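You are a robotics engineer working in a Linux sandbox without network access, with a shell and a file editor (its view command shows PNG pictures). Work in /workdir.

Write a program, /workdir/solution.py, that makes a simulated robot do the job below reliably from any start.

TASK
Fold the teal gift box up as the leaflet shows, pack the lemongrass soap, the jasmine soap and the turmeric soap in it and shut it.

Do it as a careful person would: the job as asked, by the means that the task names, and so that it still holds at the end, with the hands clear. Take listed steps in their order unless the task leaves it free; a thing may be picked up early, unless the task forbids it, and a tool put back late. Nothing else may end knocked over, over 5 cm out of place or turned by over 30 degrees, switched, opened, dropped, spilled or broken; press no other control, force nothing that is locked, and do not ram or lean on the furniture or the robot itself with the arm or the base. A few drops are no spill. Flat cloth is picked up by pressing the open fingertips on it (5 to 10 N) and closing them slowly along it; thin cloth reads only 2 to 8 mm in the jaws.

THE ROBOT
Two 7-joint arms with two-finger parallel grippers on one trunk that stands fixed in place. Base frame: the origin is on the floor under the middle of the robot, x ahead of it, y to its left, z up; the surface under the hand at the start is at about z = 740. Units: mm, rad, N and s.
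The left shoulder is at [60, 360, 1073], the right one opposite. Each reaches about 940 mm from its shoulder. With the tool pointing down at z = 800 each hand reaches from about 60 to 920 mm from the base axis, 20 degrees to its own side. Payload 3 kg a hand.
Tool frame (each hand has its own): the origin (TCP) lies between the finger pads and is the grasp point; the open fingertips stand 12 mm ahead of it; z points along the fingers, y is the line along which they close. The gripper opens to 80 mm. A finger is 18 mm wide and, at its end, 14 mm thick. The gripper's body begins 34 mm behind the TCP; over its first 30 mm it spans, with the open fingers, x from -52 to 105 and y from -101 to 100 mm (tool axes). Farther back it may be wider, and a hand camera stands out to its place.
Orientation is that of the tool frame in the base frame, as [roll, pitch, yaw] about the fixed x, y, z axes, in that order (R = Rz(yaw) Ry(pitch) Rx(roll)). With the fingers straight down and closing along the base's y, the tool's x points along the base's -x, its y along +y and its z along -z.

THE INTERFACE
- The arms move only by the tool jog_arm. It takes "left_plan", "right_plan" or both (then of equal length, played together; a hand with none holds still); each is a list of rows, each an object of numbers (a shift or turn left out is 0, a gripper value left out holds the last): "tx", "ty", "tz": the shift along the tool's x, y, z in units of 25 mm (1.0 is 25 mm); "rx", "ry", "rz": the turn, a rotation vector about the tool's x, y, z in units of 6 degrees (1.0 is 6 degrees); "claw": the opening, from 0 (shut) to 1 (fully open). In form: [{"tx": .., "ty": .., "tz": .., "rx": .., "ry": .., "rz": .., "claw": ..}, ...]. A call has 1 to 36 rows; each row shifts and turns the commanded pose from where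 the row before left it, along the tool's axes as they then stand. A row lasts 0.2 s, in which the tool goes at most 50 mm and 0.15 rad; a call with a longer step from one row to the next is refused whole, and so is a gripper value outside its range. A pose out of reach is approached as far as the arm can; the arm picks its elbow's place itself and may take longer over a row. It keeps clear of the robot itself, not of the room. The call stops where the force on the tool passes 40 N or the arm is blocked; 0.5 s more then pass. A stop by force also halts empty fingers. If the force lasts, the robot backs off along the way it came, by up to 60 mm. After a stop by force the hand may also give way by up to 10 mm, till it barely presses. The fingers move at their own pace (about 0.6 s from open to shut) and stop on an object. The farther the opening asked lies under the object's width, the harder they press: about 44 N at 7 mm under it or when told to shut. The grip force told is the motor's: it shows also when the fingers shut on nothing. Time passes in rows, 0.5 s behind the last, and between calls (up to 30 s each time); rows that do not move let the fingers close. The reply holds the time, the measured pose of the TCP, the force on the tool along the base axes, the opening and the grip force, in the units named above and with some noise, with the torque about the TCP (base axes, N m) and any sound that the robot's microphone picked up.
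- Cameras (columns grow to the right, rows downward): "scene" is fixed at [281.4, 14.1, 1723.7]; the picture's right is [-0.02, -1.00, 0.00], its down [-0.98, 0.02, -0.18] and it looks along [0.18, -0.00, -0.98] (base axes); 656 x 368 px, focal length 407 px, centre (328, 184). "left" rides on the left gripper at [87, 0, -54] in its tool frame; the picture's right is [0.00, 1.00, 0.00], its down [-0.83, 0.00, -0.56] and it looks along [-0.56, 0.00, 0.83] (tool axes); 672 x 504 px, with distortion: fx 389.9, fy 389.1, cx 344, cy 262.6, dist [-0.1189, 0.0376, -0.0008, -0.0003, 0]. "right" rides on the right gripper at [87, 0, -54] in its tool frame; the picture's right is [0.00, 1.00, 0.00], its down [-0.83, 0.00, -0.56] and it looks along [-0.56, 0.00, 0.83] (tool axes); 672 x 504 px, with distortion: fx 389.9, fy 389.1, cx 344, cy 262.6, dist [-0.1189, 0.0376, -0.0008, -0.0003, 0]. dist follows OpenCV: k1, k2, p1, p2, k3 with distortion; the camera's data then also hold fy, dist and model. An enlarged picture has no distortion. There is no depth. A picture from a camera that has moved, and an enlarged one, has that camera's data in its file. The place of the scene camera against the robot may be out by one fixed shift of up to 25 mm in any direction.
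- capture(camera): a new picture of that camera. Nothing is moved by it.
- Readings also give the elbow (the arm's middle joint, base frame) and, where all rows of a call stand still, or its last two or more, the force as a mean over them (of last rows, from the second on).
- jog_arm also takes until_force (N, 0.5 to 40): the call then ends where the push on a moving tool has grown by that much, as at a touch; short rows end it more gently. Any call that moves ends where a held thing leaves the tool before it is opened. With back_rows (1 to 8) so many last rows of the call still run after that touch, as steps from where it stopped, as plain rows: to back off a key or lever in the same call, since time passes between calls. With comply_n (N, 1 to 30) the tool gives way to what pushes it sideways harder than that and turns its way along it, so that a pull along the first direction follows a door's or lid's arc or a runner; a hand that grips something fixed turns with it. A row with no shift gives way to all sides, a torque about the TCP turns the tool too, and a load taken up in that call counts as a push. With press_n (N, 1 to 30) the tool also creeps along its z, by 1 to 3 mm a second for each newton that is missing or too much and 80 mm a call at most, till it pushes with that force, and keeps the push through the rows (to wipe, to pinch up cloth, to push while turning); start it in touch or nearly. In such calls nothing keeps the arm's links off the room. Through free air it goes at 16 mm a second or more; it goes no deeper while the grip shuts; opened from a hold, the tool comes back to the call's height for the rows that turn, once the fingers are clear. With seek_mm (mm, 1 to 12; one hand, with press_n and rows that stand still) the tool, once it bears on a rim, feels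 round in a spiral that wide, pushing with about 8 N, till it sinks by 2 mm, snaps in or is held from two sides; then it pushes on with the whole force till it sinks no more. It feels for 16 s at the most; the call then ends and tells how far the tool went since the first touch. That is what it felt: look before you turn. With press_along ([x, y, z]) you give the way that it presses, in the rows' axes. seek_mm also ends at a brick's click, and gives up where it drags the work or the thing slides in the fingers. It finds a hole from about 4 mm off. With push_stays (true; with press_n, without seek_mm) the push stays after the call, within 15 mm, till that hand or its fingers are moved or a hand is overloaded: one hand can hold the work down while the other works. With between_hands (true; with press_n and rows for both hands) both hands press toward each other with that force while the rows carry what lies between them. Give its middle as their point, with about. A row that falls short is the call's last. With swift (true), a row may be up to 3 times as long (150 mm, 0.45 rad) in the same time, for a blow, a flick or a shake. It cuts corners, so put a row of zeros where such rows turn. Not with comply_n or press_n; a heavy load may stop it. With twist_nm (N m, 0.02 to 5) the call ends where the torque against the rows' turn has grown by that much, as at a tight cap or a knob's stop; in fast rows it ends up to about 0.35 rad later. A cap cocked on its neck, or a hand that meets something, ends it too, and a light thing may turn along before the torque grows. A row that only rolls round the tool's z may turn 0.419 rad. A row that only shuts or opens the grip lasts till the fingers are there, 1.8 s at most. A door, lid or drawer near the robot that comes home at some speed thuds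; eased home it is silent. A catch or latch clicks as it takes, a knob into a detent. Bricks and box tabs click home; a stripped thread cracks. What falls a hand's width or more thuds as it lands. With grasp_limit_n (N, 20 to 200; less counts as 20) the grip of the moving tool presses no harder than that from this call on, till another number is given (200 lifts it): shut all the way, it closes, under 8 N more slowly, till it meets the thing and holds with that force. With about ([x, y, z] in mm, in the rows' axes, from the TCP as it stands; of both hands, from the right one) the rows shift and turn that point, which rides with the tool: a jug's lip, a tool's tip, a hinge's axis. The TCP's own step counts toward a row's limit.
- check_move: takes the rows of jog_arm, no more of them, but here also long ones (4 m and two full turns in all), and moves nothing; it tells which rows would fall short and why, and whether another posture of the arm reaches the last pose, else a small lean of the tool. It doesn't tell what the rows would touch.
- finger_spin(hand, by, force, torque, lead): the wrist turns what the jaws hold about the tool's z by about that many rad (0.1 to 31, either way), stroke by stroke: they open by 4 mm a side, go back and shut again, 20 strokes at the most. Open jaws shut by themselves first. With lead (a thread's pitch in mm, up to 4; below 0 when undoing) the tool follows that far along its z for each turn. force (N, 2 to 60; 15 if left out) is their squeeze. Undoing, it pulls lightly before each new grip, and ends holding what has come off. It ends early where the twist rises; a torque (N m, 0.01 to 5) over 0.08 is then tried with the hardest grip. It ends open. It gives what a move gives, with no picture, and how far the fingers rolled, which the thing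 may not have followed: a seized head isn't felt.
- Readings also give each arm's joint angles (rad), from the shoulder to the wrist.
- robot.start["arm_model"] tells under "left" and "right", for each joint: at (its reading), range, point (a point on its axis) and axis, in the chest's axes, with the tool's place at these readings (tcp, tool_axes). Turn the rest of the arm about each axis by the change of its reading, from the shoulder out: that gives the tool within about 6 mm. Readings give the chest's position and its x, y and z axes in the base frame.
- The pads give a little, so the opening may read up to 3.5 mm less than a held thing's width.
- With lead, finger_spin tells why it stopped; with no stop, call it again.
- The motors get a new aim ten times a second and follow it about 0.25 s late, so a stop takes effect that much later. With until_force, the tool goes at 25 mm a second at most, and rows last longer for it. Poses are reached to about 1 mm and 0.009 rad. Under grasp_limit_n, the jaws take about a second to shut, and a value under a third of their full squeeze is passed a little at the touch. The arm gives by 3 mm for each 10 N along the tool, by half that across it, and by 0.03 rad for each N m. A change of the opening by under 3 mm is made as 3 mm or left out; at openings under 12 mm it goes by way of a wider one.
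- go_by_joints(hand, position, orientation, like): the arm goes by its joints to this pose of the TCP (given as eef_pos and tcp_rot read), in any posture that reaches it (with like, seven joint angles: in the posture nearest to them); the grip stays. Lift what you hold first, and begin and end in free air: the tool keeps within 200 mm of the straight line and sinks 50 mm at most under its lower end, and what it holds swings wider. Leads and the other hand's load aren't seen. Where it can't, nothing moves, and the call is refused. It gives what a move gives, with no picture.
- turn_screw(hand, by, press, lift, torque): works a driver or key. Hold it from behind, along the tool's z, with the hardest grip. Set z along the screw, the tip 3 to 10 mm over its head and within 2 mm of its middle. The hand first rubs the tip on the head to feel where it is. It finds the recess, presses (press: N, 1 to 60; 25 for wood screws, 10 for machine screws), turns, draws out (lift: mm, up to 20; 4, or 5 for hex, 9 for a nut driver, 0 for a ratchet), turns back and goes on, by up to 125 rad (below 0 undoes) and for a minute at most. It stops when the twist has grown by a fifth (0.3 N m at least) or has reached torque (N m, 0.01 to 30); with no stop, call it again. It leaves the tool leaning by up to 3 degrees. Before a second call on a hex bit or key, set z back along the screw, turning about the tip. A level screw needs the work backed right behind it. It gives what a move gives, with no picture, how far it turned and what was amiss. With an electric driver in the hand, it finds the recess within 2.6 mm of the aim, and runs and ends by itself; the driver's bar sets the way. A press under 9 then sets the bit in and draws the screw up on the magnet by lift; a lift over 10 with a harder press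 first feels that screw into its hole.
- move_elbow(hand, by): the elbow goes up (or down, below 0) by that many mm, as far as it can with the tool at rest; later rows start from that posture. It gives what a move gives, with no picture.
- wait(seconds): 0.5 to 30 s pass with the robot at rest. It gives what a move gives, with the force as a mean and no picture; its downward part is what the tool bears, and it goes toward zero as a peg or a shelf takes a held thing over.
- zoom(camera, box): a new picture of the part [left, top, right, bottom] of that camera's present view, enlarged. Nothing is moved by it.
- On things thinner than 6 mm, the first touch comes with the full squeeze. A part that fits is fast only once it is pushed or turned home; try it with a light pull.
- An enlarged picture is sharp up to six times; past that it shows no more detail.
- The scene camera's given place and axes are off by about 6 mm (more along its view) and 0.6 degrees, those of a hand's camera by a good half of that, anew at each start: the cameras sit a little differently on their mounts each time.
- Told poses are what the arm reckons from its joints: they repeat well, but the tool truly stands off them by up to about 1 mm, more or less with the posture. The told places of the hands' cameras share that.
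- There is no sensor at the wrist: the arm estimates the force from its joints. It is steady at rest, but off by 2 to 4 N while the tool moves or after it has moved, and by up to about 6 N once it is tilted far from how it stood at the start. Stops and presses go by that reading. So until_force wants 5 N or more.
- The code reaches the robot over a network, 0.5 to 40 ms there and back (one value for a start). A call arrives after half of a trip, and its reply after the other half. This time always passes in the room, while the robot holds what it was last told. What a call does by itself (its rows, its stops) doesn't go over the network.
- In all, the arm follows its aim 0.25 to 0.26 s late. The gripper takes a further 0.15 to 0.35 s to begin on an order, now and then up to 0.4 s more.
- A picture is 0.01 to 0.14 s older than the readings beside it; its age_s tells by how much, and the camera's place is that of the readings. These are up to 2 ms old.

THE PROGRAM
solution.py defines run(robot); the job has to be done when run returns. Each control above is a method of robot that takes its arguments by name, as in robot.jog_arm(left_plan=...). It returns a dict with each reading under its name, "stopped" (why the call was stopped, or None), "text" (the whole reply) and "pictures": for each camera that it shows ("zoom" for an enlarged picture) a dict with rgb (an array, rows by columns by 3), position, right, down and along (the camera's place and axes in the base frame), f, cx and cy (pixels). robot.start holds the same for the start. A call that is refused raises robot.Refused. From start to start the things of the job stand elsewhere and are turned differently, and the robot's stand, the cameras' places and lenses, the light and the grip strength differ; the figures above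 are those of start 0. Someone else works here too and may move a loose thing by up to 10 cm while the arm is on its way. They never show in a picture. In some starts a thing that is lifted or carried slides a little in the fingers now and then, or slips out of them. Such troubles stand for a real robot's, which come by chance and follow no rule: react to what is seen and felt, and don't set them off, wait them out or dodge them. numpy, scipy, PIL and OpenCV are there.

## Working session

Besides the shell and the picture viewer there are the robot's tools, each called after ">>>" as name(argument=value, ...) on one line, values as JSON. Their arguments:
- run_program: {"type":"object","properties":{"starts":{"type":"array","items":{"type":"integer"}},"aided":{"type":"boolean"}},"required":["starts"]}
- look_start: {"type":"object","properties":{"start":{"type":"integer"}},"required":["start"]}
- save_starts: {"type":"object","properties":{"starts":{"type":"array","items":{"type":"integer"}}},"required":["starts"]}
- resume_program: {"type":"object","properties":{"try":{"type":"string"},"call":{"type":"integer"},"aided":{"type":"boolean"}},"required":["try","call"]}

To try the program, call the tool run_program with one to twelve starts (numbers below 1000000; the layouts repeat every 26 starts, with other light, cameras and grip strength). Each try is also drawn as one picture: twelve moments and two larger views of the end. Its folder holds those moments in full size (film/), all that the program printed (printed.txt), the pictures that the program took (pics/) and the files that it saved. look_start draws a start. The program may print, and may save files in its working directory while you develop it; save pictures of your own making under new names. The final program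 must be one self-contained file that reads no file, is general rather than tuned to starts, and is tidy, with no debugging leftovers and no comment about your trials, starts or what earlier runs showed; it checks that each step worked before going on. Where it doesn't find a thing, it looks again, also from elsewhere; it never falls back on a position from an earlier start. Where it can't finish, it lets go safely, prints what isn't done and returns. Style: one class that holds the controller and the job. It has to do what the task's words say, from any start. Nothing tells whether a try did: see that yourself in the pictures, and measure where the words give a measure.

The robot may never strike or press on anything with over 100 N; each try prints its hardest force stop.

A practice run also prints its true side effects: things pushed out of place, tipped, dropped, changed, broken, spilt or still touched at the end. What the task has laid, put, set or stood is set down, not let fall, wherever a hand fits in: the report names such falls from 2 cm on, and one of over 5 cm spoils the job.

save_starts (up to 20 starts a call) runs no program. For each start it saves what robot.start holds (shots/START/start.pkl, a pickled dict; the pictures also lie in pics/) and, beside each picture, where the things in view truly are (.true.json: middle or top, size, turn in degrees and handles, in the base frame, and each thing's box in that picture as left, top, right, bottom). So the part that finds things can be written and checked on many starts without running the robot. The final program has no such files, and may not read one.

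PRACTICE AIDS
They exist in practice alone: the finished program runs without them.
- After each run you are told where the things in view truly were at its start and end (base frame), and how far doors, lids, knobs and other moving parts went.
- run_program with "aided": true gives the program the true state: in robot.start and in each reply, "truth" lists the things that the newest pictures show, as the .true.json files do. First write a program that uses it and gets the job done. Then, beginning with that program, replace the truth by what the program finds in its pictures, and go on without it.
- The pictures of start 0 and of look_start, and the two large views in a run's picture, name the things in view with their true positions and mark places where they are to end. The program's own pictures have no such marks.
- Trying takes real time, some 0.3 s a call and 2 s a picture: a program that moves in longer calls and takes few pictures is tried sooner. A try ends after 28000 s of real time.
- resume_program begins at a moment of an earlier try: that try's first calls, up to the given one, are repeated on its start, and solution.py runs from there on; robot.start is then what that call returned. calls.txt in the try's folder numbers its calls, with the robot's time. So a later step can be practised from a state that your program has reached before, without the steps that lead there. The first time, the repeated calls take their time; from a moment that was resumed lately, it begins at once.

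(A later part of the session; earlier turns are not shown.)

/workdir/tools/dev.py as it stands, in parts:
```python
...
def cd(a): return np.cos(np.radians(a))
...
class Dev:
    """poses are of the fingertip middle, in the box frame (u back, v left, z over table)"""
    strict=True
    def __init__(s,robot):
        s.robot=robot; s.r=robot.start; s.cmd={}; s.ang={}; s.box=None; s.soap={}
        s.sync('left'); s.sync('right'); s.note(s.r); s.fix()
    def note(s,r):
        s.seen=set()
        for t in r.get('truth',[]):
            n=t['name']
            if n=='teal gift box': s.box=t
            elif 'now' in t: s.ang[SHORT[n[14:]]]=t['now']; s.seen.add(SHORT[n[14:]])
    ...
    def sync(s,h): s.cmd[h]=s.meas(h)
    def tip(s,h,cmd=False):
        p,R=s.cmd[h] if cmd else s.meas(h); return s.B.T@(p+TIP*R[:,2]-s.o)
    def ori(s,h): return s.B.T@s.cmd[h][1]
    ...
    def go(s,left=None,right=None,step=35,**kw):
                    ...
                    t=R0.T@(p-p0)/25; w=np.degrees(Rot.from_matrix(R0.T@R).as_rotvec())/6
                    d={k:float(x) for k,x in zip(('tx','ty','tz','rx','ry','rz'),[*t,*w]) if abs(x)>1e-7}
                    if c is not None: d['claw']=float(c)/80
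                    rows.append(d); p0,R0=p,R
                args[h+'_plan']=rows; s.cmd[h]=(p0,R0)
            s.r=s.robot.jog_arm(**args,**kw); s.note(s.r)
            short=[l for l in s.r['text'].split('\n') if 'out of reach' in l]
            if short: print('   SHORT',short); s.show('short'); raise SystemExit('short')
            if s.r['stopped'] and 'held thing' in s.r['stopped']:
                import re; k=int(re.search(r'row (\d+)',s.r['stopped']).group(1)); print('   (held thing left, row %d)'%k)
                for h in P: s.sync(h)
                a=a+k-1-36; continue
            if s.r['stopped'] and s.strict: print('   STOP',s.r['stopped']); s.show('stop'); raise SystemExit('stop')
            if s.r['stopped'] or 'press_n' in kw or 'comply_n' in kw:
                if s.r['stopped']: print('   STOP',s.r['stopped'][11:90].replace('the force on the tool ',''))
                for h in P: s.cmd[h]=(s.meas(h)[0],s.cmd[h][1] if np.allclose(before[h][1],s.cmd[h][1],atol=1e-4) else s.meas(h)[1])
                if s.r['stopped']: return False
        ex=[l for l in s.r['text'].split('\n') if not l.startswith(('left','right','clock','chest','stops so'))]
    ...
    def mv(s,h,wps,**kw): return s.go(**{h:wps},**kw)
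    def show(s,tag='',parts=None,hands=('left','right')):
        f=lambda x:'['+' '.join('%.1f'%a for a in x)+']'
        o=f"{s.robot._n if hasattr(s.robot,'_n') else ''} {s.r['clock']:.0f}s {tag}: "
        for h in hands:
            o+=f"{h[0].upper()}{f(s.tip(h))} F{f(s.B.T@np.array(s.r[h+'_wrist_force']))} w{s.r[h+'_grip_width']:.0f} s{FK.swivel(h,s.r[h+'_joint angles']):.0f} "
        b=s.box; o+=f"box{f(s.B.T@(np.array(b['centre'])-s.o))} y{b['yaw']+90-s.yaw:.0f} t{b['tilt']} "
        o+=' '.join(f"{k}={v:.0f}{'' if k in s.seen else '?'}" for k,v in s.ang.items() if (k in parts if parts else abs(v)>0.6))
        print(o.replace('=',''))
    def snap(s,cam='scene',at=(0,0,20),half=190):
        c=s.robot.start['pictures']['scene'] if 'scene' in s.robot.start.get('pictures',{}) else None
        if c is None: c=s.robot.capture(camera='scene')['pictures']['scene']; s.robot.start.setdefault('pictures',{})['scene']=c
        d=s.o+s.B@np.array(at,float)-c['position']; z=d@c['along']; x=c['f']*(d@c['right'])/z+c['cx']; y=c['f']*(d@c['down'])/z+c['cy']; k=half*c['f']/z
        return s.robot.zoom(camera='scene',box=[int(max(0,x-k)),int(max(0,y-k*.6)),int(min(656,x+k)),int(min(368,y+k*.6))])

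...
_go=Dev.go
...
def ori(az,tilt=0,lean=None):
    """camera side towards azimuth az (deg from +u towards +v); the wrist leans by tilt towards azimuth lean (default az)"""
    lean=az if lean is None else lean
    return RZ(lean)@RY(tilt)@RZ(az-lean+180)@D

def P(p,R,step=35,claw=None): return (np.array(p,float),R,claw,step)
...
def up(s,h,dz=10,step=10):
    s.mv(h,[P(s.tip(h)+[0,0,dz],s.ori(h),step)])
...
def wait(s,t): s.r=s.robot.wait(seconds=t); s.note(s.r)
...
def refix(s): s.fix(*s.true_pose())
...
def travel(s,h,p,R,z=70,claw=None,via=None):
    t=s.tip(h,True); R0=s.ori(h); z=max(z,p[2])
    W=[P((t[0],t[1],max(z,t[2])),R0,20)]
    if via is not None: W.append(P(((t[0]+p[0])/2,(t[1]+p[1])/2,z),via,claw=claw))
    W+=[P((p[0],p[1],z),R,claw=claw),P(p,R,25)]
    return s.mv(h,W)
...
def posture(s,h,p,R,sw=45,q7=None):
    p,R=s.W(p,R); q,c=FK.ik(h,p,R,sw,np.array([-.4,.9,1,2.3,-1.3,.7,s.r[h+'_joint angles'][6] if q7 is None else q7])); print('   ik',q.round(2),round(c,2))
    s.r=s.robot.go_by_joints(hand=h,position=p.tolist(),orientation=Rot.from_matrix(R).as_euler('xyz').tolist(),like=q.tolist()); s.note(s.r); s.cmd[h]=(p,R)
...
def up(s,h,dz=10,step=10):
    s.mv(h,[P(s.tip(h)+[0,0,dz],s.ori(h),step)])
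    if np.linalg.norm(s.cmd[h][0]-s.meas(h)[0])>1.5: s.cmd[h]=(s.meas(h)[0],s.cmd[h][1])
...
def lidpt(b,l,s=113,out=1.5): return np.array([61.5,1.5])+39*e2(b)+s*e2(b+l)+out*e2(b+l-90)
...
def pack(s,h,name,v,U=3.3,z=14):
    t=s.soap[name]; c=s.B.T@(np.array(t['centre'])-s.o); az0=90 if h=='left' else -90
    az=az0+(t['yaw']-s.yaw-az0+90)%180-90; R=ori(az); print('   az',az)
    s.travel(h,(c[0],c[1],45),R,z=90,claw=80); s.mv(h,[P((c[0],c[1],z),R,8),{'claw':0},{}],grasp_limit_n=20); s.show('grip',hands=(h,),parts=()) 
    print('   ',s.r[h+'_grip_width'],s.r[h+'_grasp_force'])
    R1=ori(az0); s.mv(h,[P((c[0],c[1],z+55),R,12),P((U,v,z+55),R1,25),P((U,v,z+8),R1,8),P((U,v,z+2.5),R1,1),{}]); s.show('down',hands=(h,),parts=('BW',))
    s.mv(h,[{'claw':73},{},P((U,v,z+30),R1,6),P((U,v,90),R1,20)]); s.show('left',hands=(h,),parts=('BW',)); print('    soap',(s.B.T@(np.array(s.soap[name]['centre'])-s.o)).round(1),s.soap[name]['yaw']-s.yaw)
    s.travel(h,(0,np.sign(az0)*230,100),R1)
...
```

>>> resume_program(try="039_start12", call=144, aided=true)

```text
start 12: the program ran to its end; ended at 575 s after 33 calls; force stops 0; side effects: none; picture: runs/043_start12/film.png
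truly, at the start (base frame, mm): teal gift box middle [514.0, -57.0, 741.0], turned -76.0 degrees; lemongrass soap middle [485.0, 247.0, 752.0], turned -11.0 degrees; teal gift box inside top [515.0, -57.0, 743.0], turned -76.0 degrees; jasmine soap middle [645.0, 323.0, 752.0], turned -120.0 degrees; turmeric soap middle [412.0, -336.0, 752.0], turned -154.0 degrees; teal gift box right side middle [541.0, -170.0, 741.0], turned to 0.0 degrees (shut 90.0, open 0.0); teal gift box right back ear middle [619.0, -151.0, 741.0], turned to 0.0 degrees (shut 90.0, open 0.0); teal gift box right front ear middle [461.0, -189.0, 741.0], turned to 0.0 degrees (shut 90.0, open 0.0); teal gift box back wall middle [593.0, -38.0, 741.0], turned to -0.0 degrees (shut 90.0, open 0.0); teal gift box front wall middle [435.0, -76.0, 741.0], turned to -0.0 degrees (shut 90.0, open 0.0); teal gift box right lid wing middle [694.0, -123.0, 741.0], turned to 0.0 degrees (shut 90.0, open 0.0); teal gift box wall top middle [412.0, -82.0, 741.0], turned to -0.0 degrees (shut 90.0, open 0.0); teal gift box lid middle [667.0, -20.0, 741.0], turned to -0.0 degrees (shut 90.0, open 0.0); teal gift box inner wall middle [391.0, -87.0, 741.0], turned to 0.0 degrees (shut 90.0, open 0.0); teal gift box left back ear middle [565.0, 74.0, 741.0], turned to 0.0 degrees (shut 90.0, open 0.0); teal gift box left lid wing middle [644.0, 83.0, 741.0], turned to 0.0 degrees (shut 90.0, open 0.0)
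truly, at the end (base frame, mm): teal gift box middle [389.0, -119.0, 741.0], turned -100.0 degrees; lemongrass soap middle [379.0, -69.0, 755.0], turned -100.0 degrees; teal gift box inside top [390.0, -119.0, 743.0], turned -100.0 degrees; jasmine soap middle [593.0, 234.0, 752.0], turned -111.0 degrees; turmeric soap middle [416.0, -130.0, 757.0], turned -80.0 degrees; teal gift box right lid wing middle [511.0, -235.0, 800.0], turned to 90.0 degrees (shut 90.0, open 0.0); teal gift box right back ear middle [434.0, -203.0, 761.0], turned to 85.2 degrees (shut 90.0, open 0.0); teal gift box right side middle [371.0, -214.0, 761.0], turned to 88.2 degrees (shut 90.0, open 0.0); teal gift box lid middle [532.0, -145.0, 786.0], turned to -0.2 degrees (shut 90.0, open 0.0); teal gift box left side middle [406.0, -23.0, 761.0], turned to 88.2 degrees (shut 90.0, open 0.0); teal gift box back wall middle [466.0, -133.0, 751.0], turned to 28.1 degrees (shut 90.0, open 0.0); teal gift box lid flap middle [573.0, -153.0, 826.0], turned to 95.0 degrees (shut 90.0, open 0.0); teal gift box left front ear middle [345.0, -36.0, 762.0], turned to 89.5 degrees (shut 90.0, open 0.0); teal gift box wall top middle [331.0, -108.0, 781.0], turned to 79.6 degrees (shut 90.0, open 0.0); teal gift box inner wall middle [335.0, -109.0, 763.0], turned to 99.1 degrees (shut 90.0, open 0.0); teal gift box left back ear middle [462.0, -56.0, 762.0], turned to 82.4 degrees (shut 90.0, open 0.0)
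truly, parts that move: teal gift box right side turns from 90 (shut) to 0 (open) degrees: 0 at the start, 0 to 88.3 on the way, 88.2 at the end; teal gift box right back ear turns from 90 (shut) to 0 (open) degrees: 0 at the start, 0 to 89.5 on the way, 85.2 at the end; teal gift box right front ear turns from 90 (shut) to 0 (open) degrees: 0 at the start, 0 to 0 on the way, 0 at the end; teal gift box back wall turns from 90 (shut) to 0 (open) degrees: -0 at the start, -0 to 90 on the way, 28.1 at the end; teal gift box front wall turns from 90 (shut) to 0 (open) degrees: -0 at the start, -0 to 89.3 on the way, 89.3 at the end; teal gift box right lid wing turns from 90 (shut) to 0 (open) degrees: 0 at the start, 0 to 94.9 on the way, 90 at the end; teal gift box wall top turns from 90 (shut) to 0 (open) degrees: -0 at the start, -0 to 79.6 on the way, 79.6 at the end; teal gift box lid turns from 90 (shut) to 0 (open) degrees: -0 at the start, -0.5 to 4.6 on the way, -0.2 at the end
 R[131.6 -92.5 57.0] F[1.8 -1.2 -1.9] w3 s60 box[-1.1 -0.8 3.0] y-0 t1 RW90 LID5 BW26
      q [-0.84  1.13  1.24  2.2  -1.46  1.02 -2.04]
8 481s phi 60: R[94.2 -92.5 84.6] F[1.9 -1.4 -1.5] w3 s54 box[-1.1 -0.8 2.0] y-0 t1 RW90 LID4 BW57
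      q [-1.02  0.98  1.28  2.53 -2.21  0.86 -1.44]
9 483s phi 80: R[64.0 -92.7 91.0] F[1.3 -0.8 -0.9] w3 s56 box[-1.1 -0.8 2.0] y-0 t0 RW90 LID3 BW77
      q [-1.07  0.99  1.26  2.73 -2.73  1.1  -1.09]
10 485s phi 92: R[45.1 -92.7 89.4] F[1.3 -2.1 1.3] w3 s33 box[-1.1 -0.8 2.0] y-0 t0 RW90 LID3 BW90
      q [-0.76  0.61  1.1   2.81 -2.86  1.25 -0.57]
11 505s held: R[44.7 -92.4 89.3] F[0.6 -1.5 0.9] w3 s33 box[-1.0 0.2 2.0] y-0 t0 RW90 LID2 BW90
      q [-0.76  0.61  1.11  2.81 -2.86  1.24 -0.57]
14 510s rest: R[74.4 -91.4 99.8] F[-0.5 1.0 0.4] w24 s22 box[0.0 0.0 1.0] y-0 t0 RW90 LID-0 BW48
      q [-0.76  0.45  1.06  2.51 -1.96  0.4  -1.29]
17 519s free: L[1.1 200.2 100.3] F[0.1 1.1 2.5] w80 s50 R[-0.9 -220.0 150.1] F[-0.9 1.0 0.9] w24 s-7 box[0.4 -0.1 1.0] y-0 t0 RW90 LS88 LBE86 LW94 RBE86 RS88 FL95? BW48 WT80 IW99 FW89
   az 158.60080215666892
19 524s grip: L[137.9 306.1 13.9] F[1.4 -0.1 1.0] w68 s44 box[0.4 -0.1 1.0] y-0 t0 RW90 LS88 LBE86 LW94 RBE86 RS88 FL95 BW48? WT80 IW99 FW89
    67.6 21.5
20 531s down: L[3.5 54.1 16.8] F[0.0 1.1 3.2] w68 s54 box[0.4 -0.1 1.0] y-0 t0 BW48
21 534s left: L[3.1 54.2 89.7] F[-0.1 -0.8 1.0] w72 s54 box[-0.6 0.1 1.0] y-0 t0 BW46
    soap [ 2.1 53.5 15. ] -90.3991978433311
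   az 49.60080215666892
24 542s grip: L[308.6 351.8 13.4] F[-0.7 0.7 1.0] w68 s60 box[-0.6 0.1 1.0] y-0 t0 RW90 LS88? LBE86 LW94 RBE85 RS88 FL95 BW46 WT80 IW99 FW89
    67.6 21.3
   (held thing left, row 12)
26 550s down: L[4.2 -0.3 27.6] F[0.5 10.2 29.9] w0 s58 box[-34.5 -35.3 1.0] y-20 t0 BW37
27 555s left: L[3.5 0.4 90.1] F[0.2 -0.5 0.5] w73 s57 box[-23.4 -35.4 1.0] y-21 t0 BW37
    soap [241.8 273.9  12. ] -121.3991978433311
   az -164.39919784333108
30 563s grip: R[-40.2 -254.5 14.4] F[-1.0 0.3 0.8] w68 s5 box[-23.4 -35.4 1.0] y-21 t0 RW90 LS88 LBE82 LW92? RBE85 RS88 FL95 BW37 WT80 IW99 FW89
    67.6 21.3
31 569s down: R[3.2 -54.3 19.2] F[0.4 0.9 6.2] w68 s17 box[-22.6 -36.5 1.0] y-21 t0 BW18
32 573s left: R[2.7 -54.6 90.0] F[-1.4 0.1 -1.6] w72 s13 box[-22.6 -36.5 1.0] y-20 t0 BW28
    soap [  2.  -52.2  17. ] -90.3991978433311
33 575s end: L[-0.5 230.3 100.2] F[-0.4 0.3 1.4] w73 s54 R[-1.3 -230.3 100.1] F[-1.4 0.3 -0.3] w72 s7 box[-22.6 -36.5 1.0] y-20 t0 RW90 LS88 LBE82 LW92? RBE85 RS88 FL95 BW28 WT80 IW99 FW89
```

```bash
cd /workdir; python3 - <<'E'
s=open('/workdir/tools/dev.py').read()
s=s.replace("P((c[0],c[1],z+55),R,12),P((U,v,z+55),R1,25)","P((c[0],c[1],z+30),R,12),P((U,np.sign(az0)*190,z+48),R1,25),P((U,v,z+48),R1,25)")
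open('/workdir/tools/dev.py','w').write(s)
E
cat > solution.py <<'E'
import sys; sys.path.insert(0,'/workdir/tools')
from dev import *
def run(robot):
    d=Dev(robot); d.ang.update(FW=89,BW=48); d.refix(); K=('BW','LID','FL','RW','RBE'); h='right'
    d.pack('left','lemongrass',54,z=13); d.pack('left','jasmine',0,z=13); d.pack('right','turmeric',-54,z=13); d.refix(); d.show('end')
    sh=lambda t:d.show(t,hands=(h,),parts=K)
    H=ori(0,-40); d.travel('left',(-90,120,100),ori(0),z=100,claw=70);  d.posture('left',(-90,120,100),ori(0),55); d.mv('left',[P((-90,0,70),H),P((-80,0,24),H,15),P((-70.5,0,24),H,3)]); d.show('stop',parts=K); print(np.round(d.r['left_joint angles'],2))
    R=ori(-90); V=-50; pt=lambda u,z,st=8:P((u+13.5,V,z),R,st)
    def on(phi,s=95):
        b=np.interp(phi,(48,90,130,165,180),(48,56,62,85,90)); l=phi-b
        if phi<=90: c=lidpt(b,l); return pt(c[0]+1.5*cd(phi),c[1]-(113-s))
        return pt(*lidpt(b,l,s))
    d.travel(h,(100,-200,160),R,claw=0); d.posture(h,(100,-200,160),R,55); w=on(40); d.travel(h,w[0],R,z=160,claw=0)
    for a,b in ((46,70),(75,100),(104,120),(122,130),(132,140),(142,150),(152,160),(162,166),(167,171)):
        d.mv(h,[on(p) for p in np.linspace(a,b,4)]); sh('phi %d'%b)
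    d.snap(half=120)
E
```

```text
(no output)
```

>>> resume_program(try="043_start12", call=160, aided=true)

```text
start 12: the program crashed; ended at 601 s after 29 calls; force stops 0; side effects: gift box front is still touched; gift box lid is still touched; picture: runs/044_start12/film.png
truly, at the start (base frame, mm): teal gift box middle [514.0, -57.0, 741.0], turned -76.0 degrees; lemongrass soap middle [485.0, 247.0, 752.0], turned -11.0 degrees; teal gift box inside top [515.0, -57.0, 743.0], turned -76.0 degrees; jasmine soap middle [645.0, 323.0, 752.0], turned -120.0 degrees; turmeric soap middle [412.0, -336.0, 752.0], turned -154.0 degrees; teal gift box right side middle [541.0, -170.0, 741.0], turned to 0.0 degrees (shut 90.0, open 0.0); teal gift box right back ear middle [619.0, -151.0, 741.0], turned to 0.0 degrees (shut 90.0, open 0.0); teal gift box right front ear middle [461.0, -189.0, 741.0], turned to 0.0 degrees (shut 90.0, open 0.0); teal gift box back wall middle [593.0, -38.0, 741.0], turned to -0.0 degrees (shut 90.0, open 0.0); teal gift box front wall middle [435.0, -76.0, 741.0], turned to -0.0 degrees (shut 90.0, open 0.0); teal gift box right lid wing middle [694.0, -123.0, 741.0], turned to 0.0 degrees (shut 90.0, open 0.0); teal gift box wall top middle [412.0, -82.0, 741.0], turned to -0.0 degrees (shut 90.0, open 0.0); teal gift box lid middle [667.0, -20.0, 741.0], turned to -0.0 degrees (shut 90.0, open 0.0); teal gift box inner wall middle [391.0, -87.0, 741.0], turned to 0.0 degrees (shut 90.0, open 0.0); teal gift box left back ear middle [565.0, 74.0, 741.0], turned to 0.0 degrees (shut 90.0, open 0.0); teal gift box left lid wing middle [644.0, 83.0, 741.0], turned to 0.0 degrees (shut 90.0, open 0.0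)
truly, at the end (base frame, mm): teal gift box middle [401.0, -80.0, 741.0], turned -80.0 degrees; lemongrass soap middle [396.0, -28.0, 755.0], turned -80.0 degrees; teal gift box inside top [403.0, -79.0, 743.0], turned -80.0 degrees; turmeric soap middle [414.0, -131.0, 755.0], turned -81.0 degrees; teal gift box front wall middle [340.0, -90.0, 761.0], turned to 89.4 degrees (shut 90.0, open 0.0); teal gift box wall top middle [343.0, -90.0, 781.0], turned to 79.7 degrees (shut 90.0, open 0.0); teal gift box inner wall middle [347.0, -89.0, 763.0], turned to 99.1 degrees (shut 90.0, open 0.0); teal gift box lid flap middle [354.0, -88.0, 808.0], turned to 95.1 degrees (shut 90.0, open 0.0); teal gift box right lid wing middle [418.0, -170.0, 789.0], turned to 90.0 degrees (shut 90.0, open 0.0); teal gift box lid middle [410.0, -78.0, 802.0], turned to 67.5 degrees (shut 90.0, open 0.0); teal gift box right front ear middle [356.0, -161.0, 762.0], turned to 89.5 degrees (shut 90.0, open 0.0); teal gift box right side middle [418.0, -175.0, 761.0], turned to 88.2 degrees (shut 90.0, open 0.0); teal gift box right back ear middle [471.0, -144.0, 762.0], turned to 90.1 degrees (shut 90.0, open 0.0); teal gift box back wall middle [462.0, -69.0, 761.0], turned to 90.7 degrees (shut 90.0, open 0.0); teal gift box left lid wing middle [387.0, 10.0, 789.0], turned to 94.3 degrees (shut 90.0, open 0.0); teal gift box left side middle [385.0, 16.0, 761.0], turned to 88.2 degrees (shut 90.0, open 0.0)
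truly, parts that move: teal gift box right side turns from 90 (shut) to 0 (open) degrees: 0 at the start, 0 to 88.3 on the way, 88.2 at the end; teal gift box right back ear turns from 90 (shut) to 0 (open) degrees: 0 at the start, 0 to 90.1 on the way, 90.1 at the end; teal gift box right front ear turns from 90 (shut) to 0 (open) degrees: 0 at the start, 0 to 89.5 on the way, 89.5 at the end; teal gift box back wall turns from 90 (shut) to 0 (open) degrees: -0 at the start, -0 to 90.7 on the way, 90.7 at the end; teal gift box front wall turns from 90 (shut) to 0 (open) degrees: -0 at the start, -0 to 89.4 on the way, 89.4 at the end; teal gift box right lid wing turns from 90 (shut) to 0 (open) degrees: 0 at the start, 0 to 94.9 on the way, 90 at the end; teal gift box wall top turns from 90 (shut) to 0 (open) degrees: -0 at the start, -0 to 79.7 on the way, 79.7 at the end; teal gift box lid turns from 90 (shut) to 0 (open) degrees: -0 at the start, -0.4 to 67.5 on the way, 67.5 at the end
6.3 13.0] F[1.1 0.5 1.1] w68 s43 box[0.4 -0.1 1.0] y-0 t0 LS88 LW94 LBE86 RS88 RW90 RBE86 WT80 IW99 FW89 BW48? FL95
    67.6 21.1
4 531s down: L[3.7 53.6 15.9] F[-0.7 1.3 3.7] w68 s53 box[0.4 -0.1 1.0] y-0 t0 BW48
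5 534s left: L[3.3 54.2 89.1] F[0.6 -0.3 0.8] w72 s53 box[-1.6 0.3 1.0] y-0 t0 BW47
    soap [ 1.9 52.5 15. ] -90.3991978433311
   az 49.60080215666892
8 542s grip: L[308.4 351.7 13.6] F[-0.6 0.2 1.2] w68 s59 box[-1.6 0.3 1.0] y-0 t0 LS88? LW94 LBE86 RS88 RW90 RBE85 WT80 IW99 FW89 BW47 FL95
    67.6 21.3
10 550s down: L[3.0 -0.8 16.4] F[0.4 0.6 4.8] w68 s59 box[-1.6 0.3 1.0] y-0 t0 BW47
11 553s left: L[3.2 -0.9 89.4] F[0.5 0.3 1.6] w72 s59 box[-1.6 0.3 1.0] y-0 t0 BW47
    soap [ 1.6  0.7 15. ] -90.3991978433311
   az -164.39919784333108
14 562s grip: R[-39.0 -254.3 13.0] F[-0.6 2.1 0.6] w68 s5 box[-1.6 0.3 1.0] y-0 t0 LS88 LW94 LBE86 RS88 RW90 RBE85 WT80 IW99 FW89 BW47 FL95?
    67.6 21.4
15 569s down: R[2.5 -53.6 15.8] F[-1.1 0.9 0.3] w68 s18 box[-1.6 0.3 1.0] y-0 t0 BW47
16 572s left: R[2.4 -53.8 91.0] F[0.4 0.6 0.2] w72 s14 box[-1.6 0.3 1.0] y-0 t0 BW47
    soap [  2.  -52.2  15. ] -90.3991978433311
17 574s end: L[-0.2 228.5 100.3] F[0.4 0.1 1.0] w72 s56 R[1.6 -229.9 100.8] F[-0.5 0.4 0.6] w72 s11 box[0.2 -0.0 1.0] y-0 t0 LS88 LW94 LBE86 RS88 RW90 RBE85 WT80 IW99 FW89 BW47 FL95?
   ik [-0.65  0.97  1.46  2.58 -1.31  1.01 -1.14] 0.0
20 582s stop: L[-70.9 0.2 23.8] F[-0.7 0.8 0.6] w70 s42 R[1.9 -229.9 100.7] F[-1.0 0.2 -0.2] w72 s11 box[0.2 -0.0 1.0] y-0 t0 RW90 RBE85 BW47 LID-0 FL95?
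[ 0.23  0.9   0.99  2.22 -1.76  1.3  -0.59]
   ik [-1.27  0.95  1.52  2.34 -1.13  1.13 -0.79] 0.0
24 591s phi 70: R[139.8 -49.9 121.7] F[2.2 1.4 3.0] w0 s52 box[-1.8 0.3 1.0] y-0 t0 RW90 RBE87 BW63 LID2 FL95
25 594s phi 100: R[83.1 -50.1 134.6] F[1.9 -2.4 18.0] w0 s50 box[-1.8 0.3 1.0] y-0 t0 RW90 RBE88 BW77 LID13 FL95
26 596s phi 120: R[48.7 -50.0 118.7] F[-0.0 1.6 1.5] w0 s49 box[-1.8 0.3 1.0] y-0 t0 RW90 RBE90 BW91 LID17 FL95
27 597s phi 130: R[34.5 -49.8 110.1] F[0.7 1.4 2.4] w0 s49 box[-1.8 0.3 1.0] y-0 t0 RW90 RBE90 BW91 LID29 FL95
28 598s phi 140: R[18.7 -50.5 99.7] F[1.7 1.9 0.3] w0 s49 box[-1.9 -0.7 2.0] y-0 t0 RW90 RBE90 BW91 LID43 FL95
29 600s phi 150: R[4.2 -49.8 87.9] F[1.4 -0.6 0.4] w0 s48 box[-1.9 -0.7 1.0] y-0 t0 RW90 RBE90 BW91 LID55 FL95
   CLEARANCE hands 0 body/flange floor 32 bump
30 601s phi 160: R[-8.0 -50.0 74.1] F[1.4 0.7 1.3] w0 s47 box[-1.9 -0.7 1.0] y-0 t0 RW90 RBE90 BW91 LID68 FL95
   CLEARANCE hands -3 l7/body floor 32 bump
collision
```

```bash
cd /workdir; tail -1 runs/044_start12/calls.txt; cat > solution.py <<'E'
import sys; sys.path.insert(0,'/workdir/tools')
from dev import *
def run(robot):
    d=Dev(robot); d.ang.update(FW=89,BW=90); d.refix(); K=('BW','LID','FL','RW','LW'); h='right'
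    sh=lambda t:d.show(t,hands=(h,),parts=K)
    from dev import _go
    _go(d,left=[P((-95,10,24),ori(0,-40),8),P((-130,120,60),ori(0,-30))]); d.mv('left',[P((-60,230,100),ori(0))]); sh('free')
    R=ori(-90); U,V,Z=d.tip(h); pt=lambda u,z,st=8:P((u+13.5,V,z),R,st)
    for l in (72,75,78,81,84,87,90,92,94):
        d.mv(h,[pt(*lidpt(90,l,88)),{}]); sh('l %d'%l)
    d.snap(half=120)
    d.mv(h,[pt(*lidpt(90,80,88),2),{}]); sh('up'); d.mv(h,[pt(-20,90,8),{}]); sh('up'); d.travel(h,(0,-200,110),R); d.wait(10); sh('end'); d.snap(half=120)
E
```

```text
189 601.0 s jog_arm
```

>>> resume_program(try="044_start12", call=189, aided=true)

```text
start 12: the program crashed; ended at 610 s after 4 calls; force stops 1, the hardest at 44 N; side effects: gift box lid is still touched; picture: runs/045_start12/film.png
truly, at the start (base frame, mm): teal gift box middle [514.0, -57.0, 741.0], turned -76.0 degrees; lemongrass soap middle [485.0, 247.0, 752.0], turned -11.0 degrees; teal gift box inside top [515.0, -57.0, 743.0], turned -76.0 degrees; jasmine soap middle [645.0, 323.0, 752.0], turned -120.0 degrees; turmeric soap middle [412.0, -336.0, 752.0], turned -154.0 degrees; teal gift box right side middle [541.0, -170.0, 741.0], turned to 0.0 degrees (shut 90.0, open 0.0); teal gift box right back ear middle [619.0, -151.0, 741.0], turned to 0.0 degrees (shut 90.0, open 0.0); teal gift box right front ear middle [461.0, -189.0, 741.0], turned to 0.0 degrees (shut 90.0, open 0.0); teal gift box back wall middle [593.0, -38.0, 741.0], turned to -0.0 degrees (shut 90.0, open 0.0); teal gift box front wall middle [435.0, -76.0, 741.0], turned to -0.0 degrees (shut 90.0, open 0.0); teal gift box right lid wing middle [694.0, -123.0, 741.0], turned to 0.0 degrees (shut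 90.0, open 0.0); teal gift box wall top middle [412.0, -82.0, 741.0], turned to -0.0 degrees (shut 90.0, open 0.0); teal gift box lid middle [667.0, -20.0, 741.0], turned to -0.0 degrees (shut 90.0, open 0.0); teal gift box inner wall middle [391.0, -87.0, 741.0], turned to 0.0 degrees (shut 90.0, open 0.0); teal gift box left back ear middle [565.0, 74.0, 741.0], turned to 0.0 degrees (shut 90.0, open 0.0); teal gift box left lid wing middle [644.0, 83.0, 741.0], turned to 0.0 degrees (shut 90.0, open 0.0)
truly, at the end (base frame, mm): teal gift box middle [274.0, -16.0, 740.0], turned -131.0 degrees; lemongrass soap middle [312.0, 22.0, 757.0], turned -131.0 degrees; teal gift box inside top [275.0, -18.0, 741.0], turned -131.0 degrees; jasmine soap middle [279.0, -19.0, 754.0], turned -131.0 degrees; turmeric soap middle [412.0, -336.0, 752.0], turned -155.0 degrees; teal gift box lid middle [316.0, -59.0, 819.0], turned to 80.0 degrees (shut 90.0, open 0.0); teal gift box right lid wing middle [246.0, -120.0, 807.0], turned to 91.4 degrees (shut 90.0, open 0.0); teal gift box lid flap middle [282.0, -34.0, 856.0], turned to 95.4 degrees (shut 90.0, open 0.0); teal gift box back wall middle [331.0, -67.0, 758.0], turned to 38.0 degrees (shut 90.0, open 0.0); teal gift box right back ear middle [266.0, -110.0, 759.0], turned to 96.2 degrees (shut 90.0, open 0.0); teal gift box right side middle [209.0, -90.0, 752.0], turned to 88.3 degrees (shut 90.0, open 0.0); teal gift box left lid wing middle [365.0, 18.0, 819.0], turned to 94.5 degrees (shut 90.0, open 0.0); teal gift box left side middle [335.0, 57.0, 766.0], turned to 88.3 degrees (shut 90.0, open 0.0); teal gift box left front ear middle [276.0, 77.0, 760.0], turned to 89.5 degrees (shut 90.0, open 0.0);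 teal gift box wall top middle [226.0, 22.0, 774.0], turned to 79.7 degrees (shut 90.0, open 0.0); teal gift box inner wall middle [231.0, 19.0, 756.0], turned to 99.1 degrees (shut 90.0, open 0.0)
truly, parts that move: teal gift box right side turns from 90 (shut) to 0 (open) degrees: 0 at the start, 0 to 88.3 on the way, 88.3 at the end; teal gift box right back ear turns from 90 (shut) to 0 (open) degrees: 0 at the start, 0 to 114.6 on the way, 96.2 at the end; teal gift box right front ear turns from 90 (shut) to 0 (open) degrees: 0 at the start, 0 to 0 on the way, 0 at the end; teal gift box back wall turns from 90 (shut) to 0 (open) degrees: -0 at the start, -0 to 90.6 on the way, 38 at the end; teal gift box front wall turns from 90 (shut) to 0 (open) degrees: -0 at the start, -0 to 89.3 on the way, 89.3 at the end; teal gift box right lid wing turns from 90 (shut) to 0 (open) degrees: 0 at the start, 0 to 91.4 on the way, 91.4 at the end; teal gift box wall top turns from 90 (shut) to 0 (open) degrees: -0 at the start, -0 to 79.7 on the way, 79.7 at the end; teal gift box lid turns from 90 (shut) to 0 (open) degrees: -0 at the start, -0.4 to 88 on the way, 80 at the end
3 606s free: R[89.4 -35.7 76.1] F[-1.2 -1.0 7.1] w0 s48 box[-0.3 -1.1 1.0] y0 t0 LID88 FL97 RW90 BW25 LW94
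4 609s l 72: R[-7.0 -36.1 74.9] F[4.7 -3.3 28.0] w0 s44 box[-66.7 30.8 1.0] y-23 t3 LID88 FL97 RW91 BW27 LW94
   STOP stopped in row 2 (right hand): the force on the tool passed its limit at 44 N (the readings are from after the stop); the commanded pose is now the measured one
5 610s stop: L[-59.4 230.4 100.1] F[-0.3 1.1 1.2] w70 s13 R[-8.5 -34.6 75.7] F[-1.0 -1.5 6.1] w10 s44 box[-68.8 34.3 0.0] y-24 t6 LID80 FL96 WT80 RW91 IW99? RBE96 FW89? BW38 LFE90 LS88 LW94 RS88 LBE95
stop
```

View /workdir/runs/045_start12/film.png

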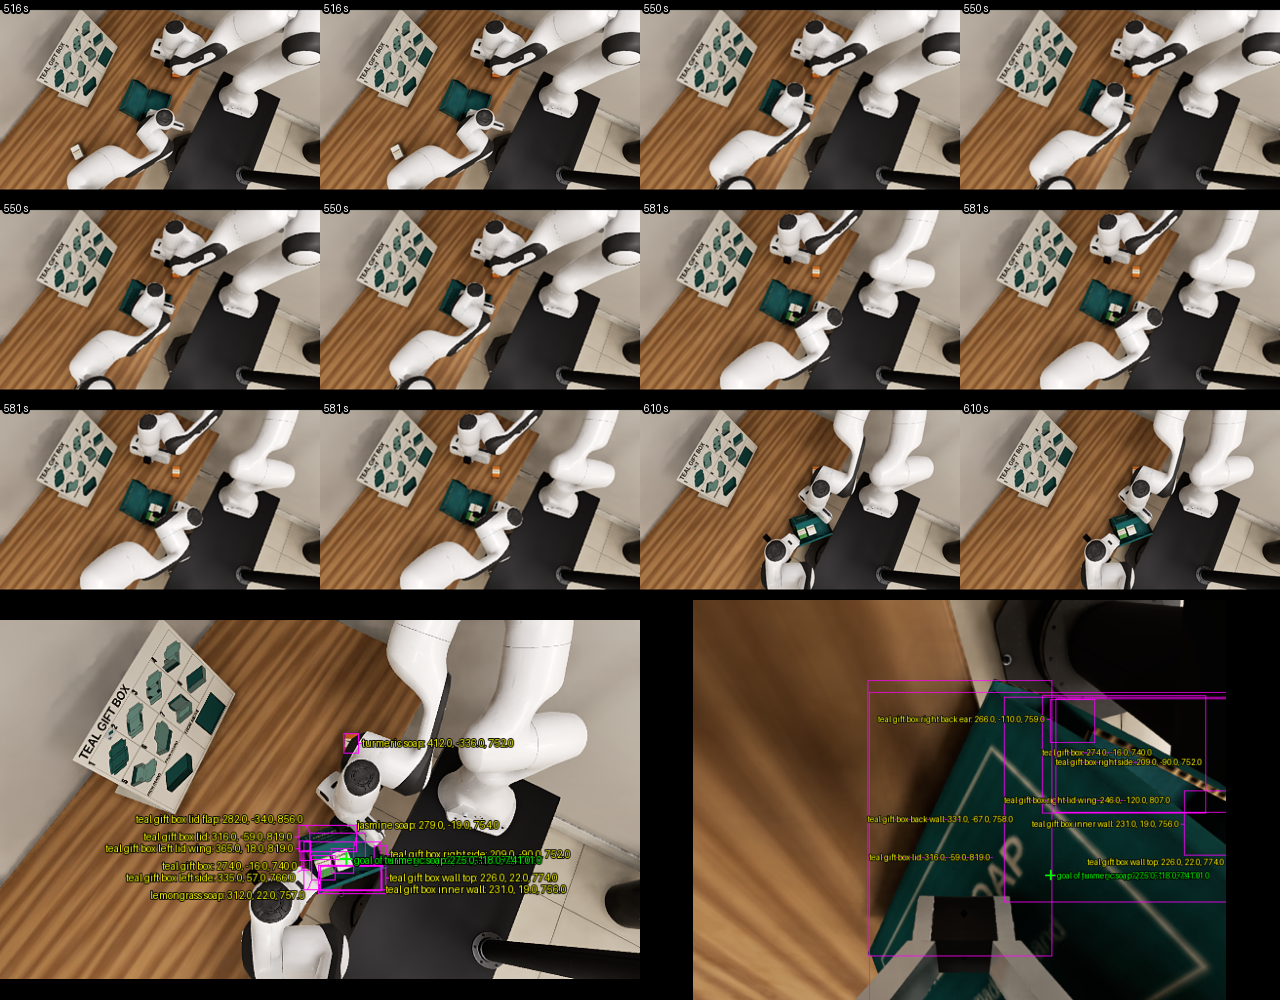

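```bash
cd /workdir; diff <(head -189 runs/044_start12/calls.txt) <(head -189 runs/045_start12/calls.txt) | head -20; ls runs/045_start12/film runs/044_start12/film; cat runs/045_start12/printed.txt | head
```

```text
174,189c174,189
< 174 568.7 s jog_arm
< 175 571.6 s jog_arm
< 176 573.8 s jog_arm
< 177 577.1 s jog_arm
< 178 578.3 s go_by_joints
< 179 581.5 s jog_arm
< 180 584.0 s jog_arm
< 181 585.8 s go_by_joints
< 182 588.4 s jog_arm
< 183 591.1 s jog_arm
< 184 593.7 s jog_arm
< 185 595.6 s jog_arm
< 186 597.0 s jog_arm
< 187 598.3 s jog_arm
< 188 599.7 s jog_arm
< 189 601.0 s jog_arm
---
> 174 563.5 s jog_arm
> 175 566.9 s jog_arm
runs/044_start12/film:
00_459s.png
01_483s.png
02_483s.png
03_510s.png
04_510s.png
05_539s.png
06_539s.png
07_569s.png
08_569s.png
09_600s.png
10_600s.png
11_601s.png

runs/045_start12/film:
00_516s.png
01_516s.png
02_550s.png
03_550s.png
04_550s.png
05_550s.png
06_581s.png
07_581s.png
08_581s.png
09_581s.png
10_610s.png
11_610s.png
3 606s free: R[89.4 -35.7 76.1] F[-1.2 -1.0 7.1] w0 s48 box[-0.3 -1.1 1.0] y0 t0 LID88 FL97 RW90 BW25 LW94
4 609s l 72: R[-7.0 -36.1 74.9] F[4.7 -3.3 28.0] w0 s44 box[-66.7 30.8 1.0] y-23 t3 LID88 FL97 RW91 BW27 LW94
   STOP stopped in row 2 (right hand): the force on the tool passed its limit at 44 N (the readings are from after the stop); the commanded pose is now the measured one
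5 610s stop: L[-59.4 230.4 100.1] F[-0.3 1.1 1.2] w70 s13 R[-8.5 -34.6 75.7] F[-1.0 -1.5 6.1] w10 s44 box[-68.8 34.3 0.0] y-24 t6 LID80 FL96 WT80 RW91 IW99? RBE96 FW89? BW38 LFE90 LS88 LW94 RS88 LBE95
stop
```

```bash
cd /workdir; python3 - <<'E'
s=open('/workdir/tools/dev.py').read()
s=s.replace("            if s.r['stopped'] and 'held thing' in s.r['stopped']:\n","            if s.r['stopped'] and 'held thing' in s.r['stopped'] and s.carrying:\n                for h in P: s.sync(h)\n                print('   SLIP',s.r['stopped']); return False\n            if s.r['stopped'] and 'held thing' in s.r['stopped']:\n").replace("    strict=True\n","    strict=True; carrying=False\n")
s+='''
def pack(s,h,name,v,U=3.3,z=13):
  for k in range(4):
    t=s.soap[name]; c=s.B.T@(np.array(t['centre'])-s.o); az0=90 if h=='left' else -90
    az=az0+(t['yaw']-s.yaw-az0+90)%180-90; R=ori(az)
    s.travel(h,(c[0],c[1],45),R,z=90,claw=80); s.mv(h,[P((c[0],c[1],z),R,8),{'claw':0},{}],grasp_limit_n=30)
    R1=ori(az0); s.carrying=True; ok=s.mv(h,[P((c[0],c[1],z+20),R,12),P((U,np.sign(az0)*190,z+48),R1,25),P((U,v,z+48),R1,25),P((U,v,z+8),R1,8),P((U,v,z+2.5),R1,1),{}]); s.carrying=False
    if not ok: s.show('slip',hands=(h,),parts=()); s.up(h,30); s.wait(1); print(s.soap[name]); continue
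    print('   w',s.r[h+'_grip_width'],s.r[h+'_grasp_force'],s.r[h+'_wrist_force'])
    s.mv(h,[{'claw':73},{},P((U,v,z+30),R1,6),P((U,v,90),R1,20)]); print('    soap',(s.B.T@(np.array(s.soap[name]['centre'])-s.o)).round(1),s.soap[name]['yaw']-s.yaw)
    s.travel(h,(0,np.sign(az0)*230,100),R1); return
Dev.pack=pack
'''
open('/workdir/tools/dev.py','w').write(s)
E
cat > solution.py <<'E'
import sys; sys.path.insert(0,'/workdir/tools')
from dev import *
def run(robot):
    d=Dev(robot); d.ang.update(FW=89,BW=48); d.refix(); K=('BW','LID','FL','RW','LW'); h='right'
    d.pack('left','lemongrass',54); d.pack('left','jasmine',0); d.pack('right','turmeric',-54); d.refix(); d.show('end')
    sh=lambda t:d.show(t,hands=(h,),parts=K)
    R=ori(-90); V=-10; pt=lambda u,z,st=8:P((u+13.5,V,z),R,st)
    def on(phi,s=95):
        b=np.interp(phi,(48,90,110),(48,78,90)); l=phi-b
        if phi<=90: c=lidpt(b,l); return pt(c[0]+1.5*cd(phi),c[1]-(113-s))
        return pt(*lidpt(b,l,s))
    d.travel(h,(100,-200,160),R,claw=0); d.posture(h,(100,-200,160),R,55); w=on(40); d.travel(h,w[0],R,z=160,claw=0)
    for a,b in ((46,70),(75,100),(104,120),(124,140),(144,160)):
        d.mv(h,[on(p) for p in np.linspace(a,b,4)]); sh('phi %d'%b)
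    for l in (74,78,81,84,87,90,92):
        d.mv(h,[pt(*lidpt(90,l,92)),{}]); sh('l %d'%l)
    d.snap(half=120)
    d.mv(h,[pt(*lidpt(90,80,92),2),{}]); sh('up'); d.mv(h,[pt(-20,90,8),{}]); sh('up'); d.travel(h,(0,-200,160),R,z=160); d.wait(10); sh('end'); d.snap(half=120)
E
```

```text
(no output)
```

>>> resume_program(try="043_start12", call=160, aided=true)

```text
start 12: the program crashed; ended at 595 s after 28 calls; force stops 1, the hardest at 43 N; side effects: gift box lid is still touched; picture: runs/046_start12/film.png
truly, at the start (base frame, mm): teal gift box middle [514.0, -57.0, 741.0], turned -76.0 degrees; lemongrass soap middle [485.0, 247.0, 752.0], turned -11.0 degrees; teal gift box inside top [515.0, -57.0, 743.0], turned -76.0 degrees; jasmine soap middle [645.0, 323.0, 752.0], turned -120.0 degrees; turmeric soap middle [412.0, -336.0, 752.0], turned -154.0 degrees; teal gift box right side middle [541.0, -170.0, 741.0], turned to 0.0 degrees (shut 90.0, open 0.0); teal gift box right back ear middle [619.0, -151.0, 741.0], turned to 0.0 degrees (shut 90.0, open 0.0); teal gift box right front ear middle [461.0, -189.0, 741.0], turned to 0.0 degrees (shut 90.0, open 0.0); teal gift box back wall middle [593.0, -38.0, 741.0], turned to -0.0 degrees (shut 90.0, open 0.0); teal gift box front wall middle [435.0, -76.0, 741.0], turned to -0.0 degrees (shut 90.0, open 0.0); teal gift box right lid wing middle [694.0, -123.0, 741.0], turned to 0.0 degrees (shut 90.0, open 0.0); teal gift box wall top middle [412.0, -82.0, 741.0], turned to -0.0 degrees (shut 90.0, open 0.0); teal gift box lid middle [667.0, -20.0, 741.0], turned to -0.0 degrees (shut 90.0, open 0.0); teal gift box inner wall middle [391.0, -87.0, 741.0], turned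 to 0.0 degrees (shut 90.0, open 0.0); teal gift box left back ear middle [565.0, 74.0, 741.0], turned to 0.0 degrees (shut 90.0, open 0.0); teal gift box left lid wing middle [644.0, 83.0, 741.0], turned to 0.0 degrees (shut 90.0, open 0.0)
truly, at the end (base frame, mm): teal gift box middle [394.0, -81.0, 741.0], turned -80.0 degrees; teal gift box lid middle [402.0, -80.0, 795.0], turned to 76.8 degrees (shut 90.0, open 0.0); teal gift box lid flap middle [345.0, -89.0, 795.0], turned to 92.1 degrees (shut 90.0, open 0.0); teal gift box wall top middle [336.0, -91.0, 781.0], turned to 89.6 degrees (shut 90.0, open 0.0); teal gift box inner wall middle [340.0, -90.0, 761.0], turned to 89.3 degrees (shut 90.0, open 0.0); teal gift box front wall middle [333.0, -91.0, 761.0], turned to 89.2 degrees (shut 90.0, open 0.0); teal gift box back wall middle [455.0, -70.0, 761.0], turned to 88.0 degrees (shut 90.0, open 0.0); teal gift box right lid wing middle [412.0, -171.0, 782.0], turned to 90.0 degrees (shut 90.0, open 0.0); teal gift box right front ear middle [349.0, -162.0, 761.0], turned to 89.5 degrees (shut 90.0, open 0.0); teal gift box right side middle [410.0, -176.0, 761.0], turned to 88.7 degrees (shut 90.0, open 0.0); teal gift box right back ear middle [464.0, -145.0, 761.0], turned to 89.3 degrees (shut 90.0, open 0.0); teal gift box left lid wing middle [380.0, 9.0, 782.0], turned to 94.3 degrees (shut 90.0, open 0.0); teal gift box left front ear middle [324.0, -19.0, 761.0], turned to 89.5 degrees (shut 90.0, open 0.0); teal gift box left side middle [377.0, 15.0, 761.0], turned to 88.7 degrees (shut 90.0, open 0.0)
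truly, parts that move: teal gift box right side turns from 90 (shut) to 0 (open) degrees: 0 at the start, 0 to 88.7 on the way, 88.7 at the end; teal gift box right back ear turns from 90 (shut) to 0 (open) degrees: 0 at the start, 0 to 90.1 on the way, 89.3 at the end; teal gift box right front ear turns from 90 (shut) to 0 (open) degrees: 0 at the start, 0 to 89.5 on the way, 89.5 at the end; teal gift box back wall turns from 90 (shut) to 0 (open) degrees: -0 at the start, -0 to 90.7 on the way, 88 at the end; teal gift box front wall turns from 90 (shut) to 0 (open) degrees: -0 at the start, -0 to 89.3 on the way, 89.2 at the end; teal gift box right lid wing turns from 90 (shut) to 0 (open) degrees: 0 at the start, 0 to 90 on the way, 90 at the end; teal gift box wall top turns from 90 (shut) to 0 (open) degrees: -0 at the start, -0 to 89.6 on the way, 89.6 at the end; teal gift box lid turns from 90 (shut) to 0 (open) degrees: -0 at the start, -0.4 to 76.8 on the way, 76.8 at the end
   w 67.6 21.1 [0.0, 0.9, 2.2]
    soap [ 0.9 52.7 15. ] -90.3991978433311
   w 67.6 20.8 [-0.7, 0.7, 4.7]
    soap [ 1.6  0.7 15. ] -90.3991978433311
   w 67.6 20.9 [0.7, 1.4, 0.2]
    soap [  3.  -52.4  15. ] -90.3991978433311
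16 572s end: L[1.3 228.4 99.5] F[-0.9 0.7 1.2] w72 s57 R[1.0 -230.0 100.4] F[-1.0 0.2 -0.3] w72 s11 box[-0.4 -0.1 1.0] y0 t0 LS88 LW94 LBE85 LFE90 RS88 RW90 RBE85 WT80 IW99 FW89 BW47 FL95?
   ik [-1.26  0.95  1.52  2.34 -1.12  1.13 -0.8 ] 0.0
20 582s phi 70: R[133.0 -10.7 124.6] F[0.2 0.1 -0.3] w0 s51 box[-0.4 -0.1 1.0] y0 t0 LW94 RW90 BW66 LID3 FL96
21 584s phi 100: R[64.5 -10.4 134.0] F[0.2 -0.0 0.4] w0 s50 box[-0.4 -0.1 1.0] y0 t0 LW94 RW90 BW90 LID7 FL95
22 587s phi 120: R[29.3 -10.2 124.1] F[0.8 -0.0 1.6] w0 s49 box[-8.7 -0.6 1.0] y-1 t0 LW94 RW90 BW91 LID24 FL95
23 589s phi 140: R[3.3 -10.3 102.9] F[0.3 2.5 2.4] w0 s49 box[-8.7 -0.6 1.0] y-1 t0 LW94 RW90 BW91 LID45 FL95
24 590s phi 160: R[-13.7 -10.2 74.3] F[0.9 0.9 1.5] w0 s48 box[-8.7 -0.6 1.0] y-1 t0 LW94 RW90 BW91 LID67 FL95
25 592s l 74: R[-13.2 -9.8 67.1] F[-1.0 -0.1 2.5] w0 s48 box[-8.7 -0.6 1.0] y-1 t0 LW94 RW90 BW91 LID72 FL95
26 592s l 78: R[-14.0 -9.9 63.5] F[1.1 1.7 9.5] w0 s48 box[-8.7 -0.6 1.0] y-1 t0 LW94 RW90 BW90 LID74 FL95
27 593s l 81: R[-14.0 -10.2 62.5] F[3.1 0.6 17.7] w0 s47 box[-8.7 -0.6 1.0] y-1 t0 LW94 RW90 BW90 LID74 FL94
28 594s l 84: R[-13.5 -10.1 61.0] F[5.0 -4.2 28.1] w0 s48 box[-8.7 -0.6 1.0] y-1 t0 LW94 RW90 BW89 LID76 FL92
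   STOP stopped in row 2 (right hand): the force on the tool passed its limit at 43 N (the readings are from after the stop); the commanded pose is now the measured one
29 595s stop: L[1.5 228.5 99.7] F[0.1 -0.2 1.9] w72 s57 R[-12.4 -9.9 62.4] F[1.5 0.2 8.6] w0 s48 box[-8.7 -0.6 1.0] y-1 t0 LS88? LW94 LBE90? LFE90 RS89 RW90 RBE89 WT90 IW89 FW89 BW88 LID77 FL92
stop
```

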